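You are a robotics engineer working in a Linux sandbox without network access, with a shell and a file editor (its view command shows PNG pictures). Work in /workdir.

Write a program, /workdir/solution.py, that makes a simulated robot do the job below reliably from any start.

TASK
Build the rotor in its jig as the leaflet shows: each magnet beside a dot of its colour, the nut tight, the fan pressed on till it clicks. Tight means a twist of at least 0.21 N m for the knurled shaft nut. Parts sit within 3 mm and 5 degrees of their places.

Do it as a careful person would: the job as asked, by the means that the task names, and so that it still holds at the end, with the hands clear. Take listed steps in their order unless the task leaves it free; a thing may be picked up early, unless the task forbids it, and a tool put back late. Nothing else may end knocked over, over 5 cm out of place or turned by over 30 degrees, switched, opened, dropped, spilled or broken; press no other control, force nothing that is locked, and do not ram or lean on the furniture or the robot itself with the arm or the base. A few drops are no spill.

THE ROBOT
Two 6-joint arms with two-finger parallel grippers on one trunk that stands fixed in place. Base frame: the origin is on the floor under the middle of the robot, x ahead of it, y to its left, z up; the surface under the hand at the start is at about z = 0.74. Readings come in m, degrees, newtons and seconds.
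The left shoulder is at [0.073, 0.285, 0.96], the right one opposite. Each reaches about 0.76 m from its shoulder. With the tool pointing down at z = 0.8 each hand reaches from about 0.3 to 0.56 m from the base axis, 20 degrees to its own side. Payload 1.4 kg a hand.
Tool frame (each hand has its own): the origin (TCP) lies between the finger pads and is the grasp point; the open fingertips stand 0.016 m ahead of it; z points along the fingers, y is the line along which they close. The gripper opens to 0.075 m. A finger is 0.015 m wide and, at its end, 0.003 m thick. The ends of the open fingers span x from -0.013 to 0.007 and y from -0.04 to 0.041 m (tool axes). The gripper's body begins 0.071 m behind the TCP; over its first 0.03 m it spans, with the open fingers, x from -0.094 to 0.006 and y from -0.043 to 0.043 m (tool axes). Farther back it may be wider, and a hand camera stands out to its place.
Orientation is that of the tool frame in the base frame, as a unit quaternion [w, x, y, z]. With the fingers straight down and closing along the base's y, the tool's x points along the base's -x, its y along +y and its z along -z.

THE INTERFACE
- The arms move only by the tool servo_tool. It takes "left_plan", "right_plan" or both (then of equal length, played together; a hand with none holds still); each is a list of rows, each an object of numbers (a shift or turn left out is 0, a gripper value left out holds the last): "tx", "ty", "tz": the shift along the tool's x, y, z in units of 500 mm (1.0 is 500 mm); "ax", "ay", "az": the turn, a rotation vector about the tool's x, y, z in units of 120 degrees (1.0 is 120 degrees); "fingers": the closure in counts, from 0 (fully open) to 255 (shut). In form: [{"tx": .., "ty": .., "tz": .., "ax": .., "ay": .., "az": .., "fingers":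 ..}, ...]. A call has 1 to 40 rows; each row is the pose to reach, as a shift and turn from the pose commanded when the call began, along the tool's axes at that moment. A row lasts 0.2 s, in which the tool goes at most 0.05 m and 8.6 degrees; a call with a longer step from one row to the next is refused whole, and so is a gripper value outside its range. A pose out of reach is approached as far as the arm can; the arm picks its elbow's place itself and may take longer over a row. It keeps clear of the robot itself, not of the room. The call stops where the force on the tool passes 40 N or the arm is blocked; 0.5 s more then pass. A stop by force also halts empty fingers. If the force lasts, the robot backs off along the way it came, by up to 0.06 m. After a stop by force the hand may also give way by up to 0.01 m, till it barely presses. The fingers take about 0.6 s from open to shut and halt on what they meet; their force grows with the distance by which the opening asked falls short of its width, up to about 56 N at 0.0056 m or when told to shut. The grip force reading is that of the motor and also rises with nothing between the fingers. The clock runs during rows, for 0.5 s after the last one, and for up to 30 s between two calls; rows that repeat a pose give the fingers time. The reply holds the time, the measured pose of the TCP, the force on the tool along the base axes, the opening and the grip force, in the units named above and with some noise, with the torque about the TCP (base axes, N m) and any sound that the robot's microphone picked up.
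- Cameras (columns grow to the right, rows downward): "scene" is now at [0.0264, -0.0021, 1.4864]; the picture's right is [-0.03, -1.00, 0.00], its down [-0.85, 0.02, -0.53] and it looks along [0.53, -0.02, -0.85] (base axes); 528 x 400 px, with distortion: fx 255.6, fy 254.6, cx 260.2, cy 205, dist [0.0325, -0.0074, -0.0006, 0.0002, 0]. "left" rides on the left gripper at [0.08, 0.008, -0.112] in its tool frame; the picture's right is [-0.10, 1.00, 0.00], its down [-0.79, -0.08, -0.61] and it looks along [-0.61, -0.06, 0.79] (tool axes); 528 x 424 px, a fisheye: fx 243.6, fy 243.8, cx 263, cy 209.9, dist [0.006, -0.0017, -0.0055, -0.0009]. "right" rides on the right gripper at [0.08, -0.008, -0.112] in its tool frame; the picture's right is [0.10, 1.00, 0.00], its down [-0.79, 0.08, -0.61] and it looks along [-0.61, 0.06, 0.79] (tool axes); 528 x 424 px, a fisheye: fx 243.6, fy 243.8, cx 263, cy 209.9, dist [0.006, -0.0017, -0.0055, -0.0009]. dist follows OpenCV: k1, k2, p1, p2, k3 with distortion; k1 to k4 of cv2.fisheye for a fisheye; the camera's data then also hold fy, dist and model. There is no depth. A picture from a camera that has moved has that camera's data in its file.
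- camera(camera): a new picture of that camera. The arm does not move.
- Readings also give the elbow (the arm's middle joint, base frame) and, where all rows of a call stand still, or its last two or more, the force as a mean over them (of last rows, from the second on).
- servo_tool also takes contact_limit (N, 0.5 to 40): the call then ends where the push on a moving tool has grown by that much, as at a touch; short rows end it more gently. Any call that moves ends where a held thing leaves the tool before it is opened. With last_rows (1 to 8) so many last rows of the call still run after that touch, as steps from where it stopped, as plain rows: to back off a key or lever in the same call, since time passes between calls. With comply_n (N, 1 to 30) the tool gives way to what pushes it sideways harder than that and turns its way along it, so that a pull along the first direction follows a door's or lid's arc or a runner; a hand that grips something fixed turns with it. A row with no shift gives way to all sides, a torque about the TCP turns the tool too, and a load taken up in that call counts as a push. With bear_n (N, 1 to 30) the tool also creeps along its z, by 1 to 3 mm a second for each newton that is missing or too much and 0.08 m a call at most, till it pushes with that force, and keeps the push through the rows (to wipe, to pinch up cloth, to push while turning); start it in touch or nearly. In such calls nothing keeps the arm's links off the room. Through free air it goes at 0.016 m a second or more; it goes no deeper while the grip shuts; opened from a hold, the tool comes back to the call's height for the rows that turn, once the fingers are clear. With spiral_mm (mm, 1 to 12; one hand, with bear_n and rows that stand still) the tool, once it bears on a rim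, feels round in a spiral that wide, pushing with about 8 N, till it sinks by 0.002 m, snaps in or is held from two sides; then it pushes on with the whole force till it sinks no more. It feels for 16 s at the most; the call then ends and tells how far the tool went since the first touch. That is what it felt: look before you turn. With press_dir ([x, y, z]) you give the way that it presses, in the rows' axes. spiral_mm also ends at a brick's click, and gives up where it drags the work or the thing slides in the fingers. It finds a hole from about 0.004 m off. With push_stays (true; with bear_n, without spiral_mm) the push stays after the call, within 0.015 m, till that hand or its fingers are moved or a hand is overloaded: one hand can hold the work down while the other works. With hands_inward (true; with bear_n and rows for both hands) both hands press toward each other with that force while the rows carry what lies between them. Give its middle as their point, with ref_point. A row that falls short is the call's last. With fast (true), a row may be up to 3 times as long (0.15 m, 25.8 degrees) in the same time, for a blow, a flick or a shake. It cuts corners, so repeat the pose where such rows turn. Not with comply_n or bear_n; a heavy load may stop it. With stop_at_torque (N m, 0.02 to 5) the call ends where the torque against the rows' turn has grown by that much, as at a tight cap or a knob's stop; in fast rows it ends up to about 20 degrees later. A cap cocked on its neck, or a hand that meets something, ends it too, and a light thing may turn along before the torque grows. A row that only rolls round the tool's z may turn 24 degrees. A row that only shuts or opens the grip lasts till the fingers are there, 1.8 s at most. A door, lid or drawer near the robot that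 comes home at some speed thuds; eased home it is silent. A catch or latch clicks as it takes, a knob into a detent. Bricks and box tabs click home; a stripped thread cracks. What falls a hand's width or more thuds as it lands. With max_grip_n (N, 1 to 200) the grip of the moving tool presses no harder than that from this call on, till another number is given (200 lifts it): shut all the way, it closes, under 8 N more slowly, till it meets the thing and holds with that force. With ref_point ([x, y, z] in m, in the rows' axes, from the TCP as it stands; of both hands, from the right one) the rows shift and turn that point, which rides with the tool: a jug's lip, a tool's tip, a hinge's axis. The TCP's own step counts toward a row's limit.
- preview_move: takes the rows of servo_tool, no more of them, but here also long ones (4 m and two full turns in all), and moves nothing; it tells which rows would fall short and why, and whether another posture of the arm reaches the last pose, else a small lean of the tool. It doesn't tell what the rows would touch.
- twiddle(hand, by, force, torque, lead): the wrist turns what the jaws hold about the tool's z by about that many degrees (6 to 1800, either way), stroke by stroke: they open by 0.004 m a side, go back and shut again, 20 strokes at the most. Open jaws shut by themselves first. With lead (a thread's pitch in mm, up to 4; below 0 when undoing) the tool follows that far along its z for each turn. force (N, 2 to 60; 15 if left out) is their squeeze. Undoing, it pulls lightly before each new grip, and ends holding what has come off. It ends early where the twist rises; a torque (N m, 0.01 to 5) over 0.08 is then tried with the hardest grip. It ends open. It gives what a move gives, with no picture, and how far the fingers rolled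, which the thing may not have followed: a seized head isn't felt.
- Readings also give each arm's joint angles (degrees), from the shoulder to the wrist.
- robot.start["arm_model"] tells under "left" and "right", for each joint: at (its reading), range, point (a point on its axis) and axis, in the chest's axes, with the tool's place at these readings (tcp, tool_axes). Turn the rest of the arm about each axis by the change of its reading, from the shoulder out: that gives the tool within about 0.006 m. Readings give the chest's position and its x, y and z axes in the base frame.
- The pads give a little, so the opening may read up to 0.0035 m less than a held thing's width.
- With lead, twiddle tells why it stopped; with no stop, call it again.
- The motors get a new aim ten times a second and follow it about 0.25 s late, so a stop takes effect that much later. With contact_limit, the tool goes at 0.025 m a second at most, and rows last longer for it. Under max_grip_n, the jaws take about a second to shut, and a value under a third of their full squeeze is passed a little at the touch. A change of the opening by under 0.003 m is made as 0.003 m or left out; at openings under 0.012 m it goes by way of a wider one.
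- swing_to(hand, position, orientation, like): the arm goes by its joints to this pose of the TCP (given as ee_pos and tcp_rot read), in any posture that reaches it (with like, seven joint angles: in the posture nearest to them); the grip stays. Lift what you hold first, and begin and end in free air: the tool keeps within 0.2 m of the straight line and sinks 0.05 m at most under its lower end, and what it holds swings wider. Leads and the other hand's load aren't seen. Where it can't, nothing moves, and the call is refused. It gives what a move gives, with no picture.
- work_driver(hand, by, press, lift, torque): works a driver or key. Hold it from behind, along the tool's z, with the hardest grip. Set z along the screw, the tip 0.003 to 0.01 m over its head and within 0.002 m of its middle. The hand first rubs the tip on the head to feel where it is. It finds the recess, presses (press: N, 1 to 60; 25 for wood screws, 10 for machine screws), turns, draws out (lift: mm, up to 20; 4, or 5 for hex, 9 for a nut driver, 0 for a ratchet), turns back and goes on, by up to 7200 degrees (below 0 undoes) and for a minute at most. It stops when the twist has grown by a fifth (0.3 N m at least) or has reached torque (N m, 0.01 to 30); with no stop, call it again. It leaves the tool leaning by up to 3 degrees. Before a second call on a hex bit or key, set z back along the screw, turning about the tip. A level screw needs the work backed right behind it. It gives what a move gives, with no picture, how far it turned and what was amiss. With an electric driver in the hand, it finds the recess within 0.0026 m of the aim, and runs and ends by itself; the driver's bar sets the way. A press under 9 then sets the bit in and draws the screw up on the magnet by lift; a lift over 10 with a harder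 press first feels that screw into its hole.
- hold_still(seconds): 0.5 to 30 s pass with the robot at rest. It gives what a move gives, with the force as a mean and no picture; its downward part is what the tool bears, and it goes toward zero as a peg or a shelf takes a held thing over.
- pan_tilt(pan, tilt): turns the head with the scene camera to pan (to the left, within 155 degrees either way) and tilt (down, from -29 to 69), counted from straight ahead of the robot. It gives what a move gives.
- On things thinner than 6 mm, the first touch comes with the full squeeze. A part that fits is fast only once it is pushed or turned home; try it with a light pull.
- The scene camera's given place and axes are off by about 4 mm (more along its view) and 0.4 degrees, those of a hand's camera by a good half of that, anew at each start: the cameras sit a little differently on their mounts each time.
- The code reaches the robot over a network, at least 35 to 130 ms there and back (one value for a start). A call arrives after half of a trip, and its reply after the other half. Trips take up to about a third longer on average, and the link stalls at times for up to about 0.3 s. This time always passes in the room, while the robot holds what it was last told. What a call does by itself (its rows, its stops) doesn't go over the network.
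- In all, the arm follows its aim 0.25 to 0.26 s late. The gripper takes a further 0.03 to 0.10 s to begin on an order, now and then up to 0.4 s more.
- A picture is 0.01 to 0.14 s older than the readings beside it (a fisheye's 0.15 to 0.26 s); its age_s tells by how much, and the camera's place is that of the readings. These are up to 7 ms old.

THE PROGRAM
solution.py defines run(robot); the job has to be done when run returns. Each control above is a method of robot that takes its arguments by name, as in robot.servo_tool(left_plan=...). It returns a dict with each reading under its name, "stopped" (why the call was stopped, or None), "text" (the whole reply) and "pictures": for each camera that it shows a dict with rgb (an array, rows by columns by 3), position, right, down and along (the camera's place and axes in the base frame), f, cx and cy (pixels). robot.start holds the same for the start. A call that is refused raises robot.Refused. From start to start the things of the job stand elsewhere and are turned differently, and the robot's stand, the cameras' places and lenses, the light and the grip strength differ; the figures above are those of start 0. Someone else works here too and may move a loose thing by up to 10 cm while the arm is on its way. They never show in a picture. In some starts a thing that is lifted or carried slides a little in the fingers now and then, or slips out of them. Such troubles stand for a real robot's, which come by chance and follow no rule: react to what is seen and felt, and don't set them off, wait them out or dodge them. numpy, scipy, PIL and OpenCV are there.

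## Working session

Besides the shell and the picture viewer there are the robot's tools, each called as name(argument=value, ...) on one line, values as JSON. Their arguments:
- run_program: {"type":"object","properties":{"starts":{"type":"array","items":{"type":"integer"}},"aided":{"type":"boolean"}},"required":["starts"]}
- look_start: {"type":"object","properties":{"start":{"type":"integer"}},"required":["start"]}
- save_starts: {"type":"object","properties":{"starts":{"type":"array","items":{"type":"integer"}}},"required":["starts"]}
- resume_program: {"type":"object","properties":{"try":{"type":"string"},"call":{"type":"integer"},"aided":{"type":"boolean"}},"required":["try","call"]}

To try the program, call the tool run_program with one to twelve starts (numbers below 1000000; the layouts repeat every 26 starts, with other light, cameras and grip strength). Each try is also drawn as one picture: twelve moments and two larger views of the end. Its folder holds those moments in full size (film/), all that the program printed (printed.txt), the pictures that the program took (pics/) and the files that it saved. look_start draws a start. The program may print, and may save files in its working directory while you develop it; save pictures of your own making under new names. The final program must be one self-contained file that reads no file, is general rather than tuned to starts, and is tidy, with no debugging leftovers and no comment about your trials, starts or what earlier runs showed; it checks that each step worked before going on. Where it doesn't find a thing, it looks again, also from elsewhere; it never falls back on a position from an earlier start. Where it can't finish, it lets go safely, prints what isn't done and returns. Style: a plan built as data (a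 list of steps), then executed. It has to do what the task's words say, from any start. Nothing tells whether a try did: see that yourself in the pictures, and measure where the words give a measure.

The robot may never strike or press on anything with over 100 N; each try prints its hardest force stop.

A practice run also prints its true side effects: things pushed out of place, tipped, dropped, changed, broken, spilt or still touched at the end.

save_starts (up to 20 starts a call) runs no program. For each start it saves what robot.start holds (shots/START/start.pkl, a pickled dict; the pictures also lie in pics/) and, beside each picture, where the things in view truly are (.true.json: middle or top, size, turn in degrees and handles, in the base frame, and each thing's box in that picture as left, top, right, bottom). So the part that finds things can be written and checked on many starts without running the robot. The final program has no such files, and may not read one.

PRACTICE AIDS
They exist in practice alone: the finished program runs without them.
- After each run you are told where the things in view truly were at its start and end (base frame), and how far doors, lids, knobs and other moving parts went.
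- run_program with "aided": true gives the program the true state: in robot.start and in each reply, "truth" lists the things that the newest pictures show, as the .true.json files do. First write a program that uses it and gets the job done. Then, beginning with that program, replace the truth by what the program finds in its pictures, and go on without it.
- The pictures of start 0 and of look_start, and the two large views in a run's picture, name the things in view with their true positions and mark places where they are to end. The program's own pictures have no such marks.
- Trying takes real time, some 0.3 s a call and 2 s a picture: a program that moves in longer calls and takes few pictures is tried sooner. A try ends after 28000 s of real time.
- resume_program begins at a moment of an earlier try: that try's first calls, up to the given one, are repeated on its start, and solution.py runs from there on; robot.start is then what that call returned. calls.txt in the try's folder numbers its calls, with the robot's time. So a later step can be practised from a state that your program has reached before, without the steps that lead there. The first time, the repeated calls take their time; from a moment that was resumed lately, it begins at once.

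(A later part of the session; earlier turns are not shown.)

```bash
cd /workdir; ls; ls src; cat src/a_geom.py
```

```text
anf.py
anf2.py
anf3.py
anf4.py
anf5.py
anf6.py
cal1.pkl
cal1.py
cal2.pkl
cal2.py
cal3.py
cam.py
dev.py
hid.py
kin.py
kin2.py
lib0.py
mont.py
pics
plot.py
prof.py
reach.py
runs
shots
solution.py
src
start0
tab.py
truth.py
v
vis.py
a_geom.py
b_vision.py
import time
from functools import lru_cache

import cv2
import numpy as np
from scipy.spatial import ConvexHull
from scipy.spatial.transform import Rotation

MM = 0.001
DEG = np.pi / 180
TABLE = 0.74
UP = np.array([0.0, 0.0, 1.0])
HANDS = ("left", "right")


# ---------------------------------------------------------------- poses

def unit(v):
    return v / (np.linalg.norm(v, axis=-1, keepdims=True) + 1e-12)


def wrap(angle):
    return (angle + np.pi) % (2 * np.pi) - np.pi


def turn(vector):
    return Rotation.from_rotvec(vector).as_matrix()


def pose(position, rotation=None):
    out = np.eye(4)
    out[:3, 3] = position
    if rotation is not None:
        out[:3, :3] = rotation
    return out


def upright(x, y, z, yaw=0.0):
    return pose([x, y, z], turn(UP * yaw))


def inverse(T):
    return pose(-T[:3, 3] @ T[:3, :3], T[:3, :3].T)


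def carry(T, points):
    return points @ T[:3, :3].T + T[:3, 3]


def nudged(T, step):
    """T shifted by step[:3] and turned about its own origin by step[3:], in the outer axes."""
    return pose(T[:3, 3] + step[:3], turn(step[3:]) @ T[:3, :3])


def shifted(T, shift):
    return pose(T[:3, 3] + shift, T[:3, :3])


def gap(T, goal):
    """The step with which nudged() takes T to goal."""
    return np.r_[goal[:3, 3] - T[:3, 3], Rotation.from_matrix(goal[:3, :3] @ T[:3, :3].T).as_rotvec()]


def swung(T, centre, angle):
    """T turned about the vertical through centre."""
    R = turn(UP * angle)
    return pose(centre + R @ (T[:3, 3] - centre), R @ T[:3, :3])


def yaw_of(T):
    return np.arctan2(T[1, 0] - T[0, 1], T[0, 0] + T[1, 1])


def tilt_of(T):
    return np.arccos(np.clip(T[2, 2], -1, 1))


def pointing(heading, pitch, roll=0.0):
    """Tool axes: the fingers swung up from straight down by pitch, toward heading."""
    return Rotation.from_euler("ZYZ", [heading, np.pi - pitch, roll]).as_matrix()


# ---------------------------------------------------------------- the arms' geometry

SHOULDER = {"left": np.array([0.06, 0.3, 0.96]), "right": np.array([0.06, -0.3, 0.96])}
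SIDE = {"left": 1, "right": -1}
SHOULDER_OUT, UPPER_ARM, FOREARM, ELBOW_SET = 0.02, 0.264, 0.245, 0.06
WRIST, HAND, CRANK = 0.074, 0.1663, 0.044
JOINT_RANGE = DEG * np.array([[-148, 148], [-88, 118], [2, 175], [-88, 88], [2, 178], [-118, 118]])
CAMERA_AXES = {
    "left": np.array([[-0.0968, -0.7870, -0.6093], [0.9953, -0.0758, -0.0603], [0.0013, -0.6123, 0.7906]]),
    "right": np.array([[0.0968, -0.7870, -0.6093], [0.9953, 0.0758, 0.0603], [-0.0013, -0.6123, 0.7906]]),
}
MOUNT = {hand: pose([0.0795, 0.0076 * SIDE[hand], -0.112], Rotation.from_matrix(CAMERA_AXES[hand]).as_matrix())
         for hand in HANDS}


def forward(hand, q):
    """The tool's pose at the joint angles q, with each joint's axis and a point on it."""
    R, p = np.eye(3), SHOULDER[hand]
    links = [((0, 0, 1), (SHOULDER_OUT, 0, 0), 0), ((0, 1, 0), (0, 0, UPPER_ARM), 0),
             ((0, 1, 0), (FOREARM, 0, ELBOW_SET), np.pi / 2), ((0, 1, 0), (WRIST, 0, 0), 0),
             ((0, 0, -1), (0, 0, 0), np.pi / 2), ((1, 0, 0), (HAND, 0, -CRANK), 0)]
    axes, points = [], []
    for angle, (axis, link, zero) in zip(q, links):
        axes.append(R @ axis)
        points.append(p)
        R = R @ cv2.Rodrigues(np.array(axis, float) * (angle - zero))[0]
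        p = p + R @ link
    return pose(p, R @ np.array([[0, 0, 1], [0, 1, 0], [-1, 0, 0]])), np.array(axes), np.array(points)


def joints_for(hand, T):
    """The joint angles for a tool pose, and by how much the arm could stretch farther."""
    x, y, z = T[:3, :3].T
    w = T[:3, 3] - HAND * z - CRANK * x - SHOULDER[hand]
    q1 = np.arctan2(w[1], w[0])
    c, s = np.cos(q1), np.sin(q1)
    dip = np.arctan2(-z[2], z[0] * c + z[1] * s)
    q5 = np.pi / 2 - np.arcsin(np.clip(z[1] * c - z[0] * s, -1, 1))
    under = -np.array([np.sin(dip) * c, np.sin(dip) * s, np.cos(dip)])
    out, high = np.hypot(w[0], w[1]) - SHOULDER_OUT - WRIST * np.cos(dip), w[2] + WRIST * np.sin(dip)
    fore, span = np.hypot(FOREARM, ELBOW_SET), np.hypot(out, high)
    bend = np.arccos(np.clip((span ** 2 - UPPER_ARM ** 2 - fore ** 2) / (2 * UPPER_ARM * fore), -1, 1))
    q2 = np.arctan2(out, high) - np.arctan2(fore * np.sin(bend), UPPER_ARM + fore * np.cos(bend))
    q3 = bend + np.arctan2(ELBOW_SET, FOREARM)
    q = np.array([q1, q2, q3, dip + np.pi / 2 - q2 - q3, q5, np.arctan2(-y @ under, x @ under)])
    return q, UPPER_ARM + fore - span


def ease_of_reach(hand, T):
    """Room to the nearest limit of the arm, in mm of stretch or degrees of a joint."""
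    q, slack = joints_for(hand, T)
    return min(slack / MM, np.minimum(q - JOINT_RANGE[:, 0], JOINT_RANGE[:, 1] - q).min() / DEG)


# ---------------------------------------------------------------- shapes, given in mm

COLOURS = {
    "table": (42, 80, 60), "plate": (58, 60, 62), "plate side": (24, 28, 28), "brass": (142, 114, 42),
    "brass side": (62, 52, 14), "white": (215, 210, 200), "hole": (14, 14, 12), "ivory": (192, 184, 166),
    "ivory side": (145, 142, 124), "red": (165, 44, 42), "blue": (48, 76, 160), "iron": (88, 90, 96),
    "iron side": (22, 36, 31), "steel": (115, 119, 122), "steel side": (22, 38, 31), "orange": (175, 70, 30),
    "thread": (98, 103, 106), "chrome": (28, 56, 42), "finger": (50, 48, 46),
}
COLOUR_INDEX = {name: i for i, name in enumerate(COLOURS)}


def dotted(a, b, step):
    """Points along the line from a to b, with its direction at each."""
    n = int(np.linalg.norm(b - a) / step + 0.6)
    return np.c_[a + np.outer(np.arange(1, n + 1) / (n + 1), b - a), np.tile(unit(b - a), (n, 1))]


class Drum:
    """An upright cylinder; without a side colour it is a painted disc."""

    def __init__(self, radius, low, high, top, side=None, at=(0, 0), outline=True):
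        self.radius, self.low, self.high = radius * MM, low * MM, high * MM
        self.at, self.paint, self.outline = np.array(at) * MM, side is None, outline
        self.top, self.side = COLOUR_INDEX[top], COLOUR_INDEX[side or top]
        self.middle = np.r_[self.at, (self.low + self.high) / 2]
        self.bound = np.hypot(self.radius, (self.high - self.low) / 2)

    def hit(self, eye, rays):
        a, b = (self.low - eye[2]) / (rays[:, 2] + 1e-12), (self.high - eye[2]) / (rays[:, 2] + 1e-12)
        o, flat = eye[:2] - self.at, (rays[:, :2] ** 2).sum(1) + 1e-12
        middle = -(rays[:, :2] @ o) / flat
        square = middle ** 2 - (o @ o - self.radius ** 2) / flat
        half = np.sqrt(np.maximum(square, 0))
        near = np.maximum(np.minimum(a, b), middle - half)
        met = (square > 0) & (near > 0) & (near < np.minimum(np.maximum(a, b), middle + half))
        return np.where(met, near, np.inf), np.where(b > middle - half, np.where(b < a, self.top, self.side), self.side)

    def edges(self, eye, step):
        a = np.linspace(0, 2 * np.pi, max(8, int(2 * np.pi * self.radius / step)), endpoint=False)
        rim = self.at + self.radius * np.c_[np.cos(a), np.sin(a)]
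        found = [np.c_[rim, 0 * a + z, -np.sin(a), np.cos(a), 0 * a]
                 for z in ([self.high] if self.paint else [self.low, self.high])]
        if not self.paint:
            o = eye[:2] - self.at
            spread = np.arccos(min(1.0, self.radius / np.linalg.norm(o)))
            for angle in np.arctan2(o[1], o[0]) + np.array([spread, -spread]):
                xy = self.at + self.radius * np.array([np.cos(angle), np.sin(angle)])
                found.append(dotted(np.r_[xy, self.low], np.r_[xy, self.high], step))
        return np.vstack(found)

    def distance(self, points):
        out = np.linalg.norm(points[:, :2] - self.at, axis=1) - self.radius
        over = np.maximum(self.low - points[:, 2], points[:, 2] - self.high)
        return np.hypot(np.maximum(out, 0), np.maximum(over, 0)) + np.minimum(np.maximum(out, over), 0)


class Block:
    """The convex body between two quadrangles; without a side colour it is a painted patch."""

    def __init__(self, corners, top, side=None, outline=True):
        self.corners, self.paint, self.outline = np.array(corners) * MM, side is None, outline
        planes = ConvexHull(self.corners).equations
        self.planes = planes[np.unique(planes.round(6) + 0.0, axis=0, return_index=True)[1]]
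        self.colour = np.where(self.planes[:, 2] > 0.9, COLOUR_INDEX[top], COLOUR_INDEX[side or top])
        self.middle = self.corners.mean(0)
        self.bound = np.linalg.norm(self.corners - self.middle, axis=1).max()

    def hit(self, eye, rays):
        slope = rays @ self.planes[:, :3].T + 1e-12
        t = -(self.planes[:, :3] @ eye + self.planes[:, 3]) / slope
        entering = np.where(slope < 0, t, -np.inf)
        near = entering.max(1)
        met = (near > 0) & (near < np.where(slope > 0, t, np.inf).min(1))
        return np.where(met, near, np.inf), self.colour[entering.argmax(1)]

    def edges(self, eye, step):
        pairs = [(4 + i, 4 + (i + 1) % 4) for i in range(4)]
        if not self.paint:
            pairs += [(i, (i + 1) % 4) for i in range(4)] + [(i, i + 4) for i in range(4)]
        return np.vstack([dotted(self.corners[a], self.corners[b], step) for a, b in pairs])

    def distance(self, points):
        return (points @ self.planes[:, :3].T + self.planes[:, 3]).max(1)


def box(half, low, high, top, side=None, at=(0, 0), yaw=0.0, outline=True):
    plan = np.array([(1, 1), (-1, 1), (-1, -1), (1, -1)]) * half @ turn(UP * yaw)[:2, :2].T + at
    return Block([(*xy, z) for z in (low, high) for xy in plan], top, side, outline)


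def disc(radius, z, colour, at=(0, 0)):
    return Drum(radius, z, z + 0.02, colour, at=at)


def patch(half, z, colour, at, yaw=0.0):
    return box(half, z, z + 0.04, colour, at=at, yaw=yaw)


def polar(radius, angle):
    return radius * np.array([np.cos(angle), np.sin(angle)])
```

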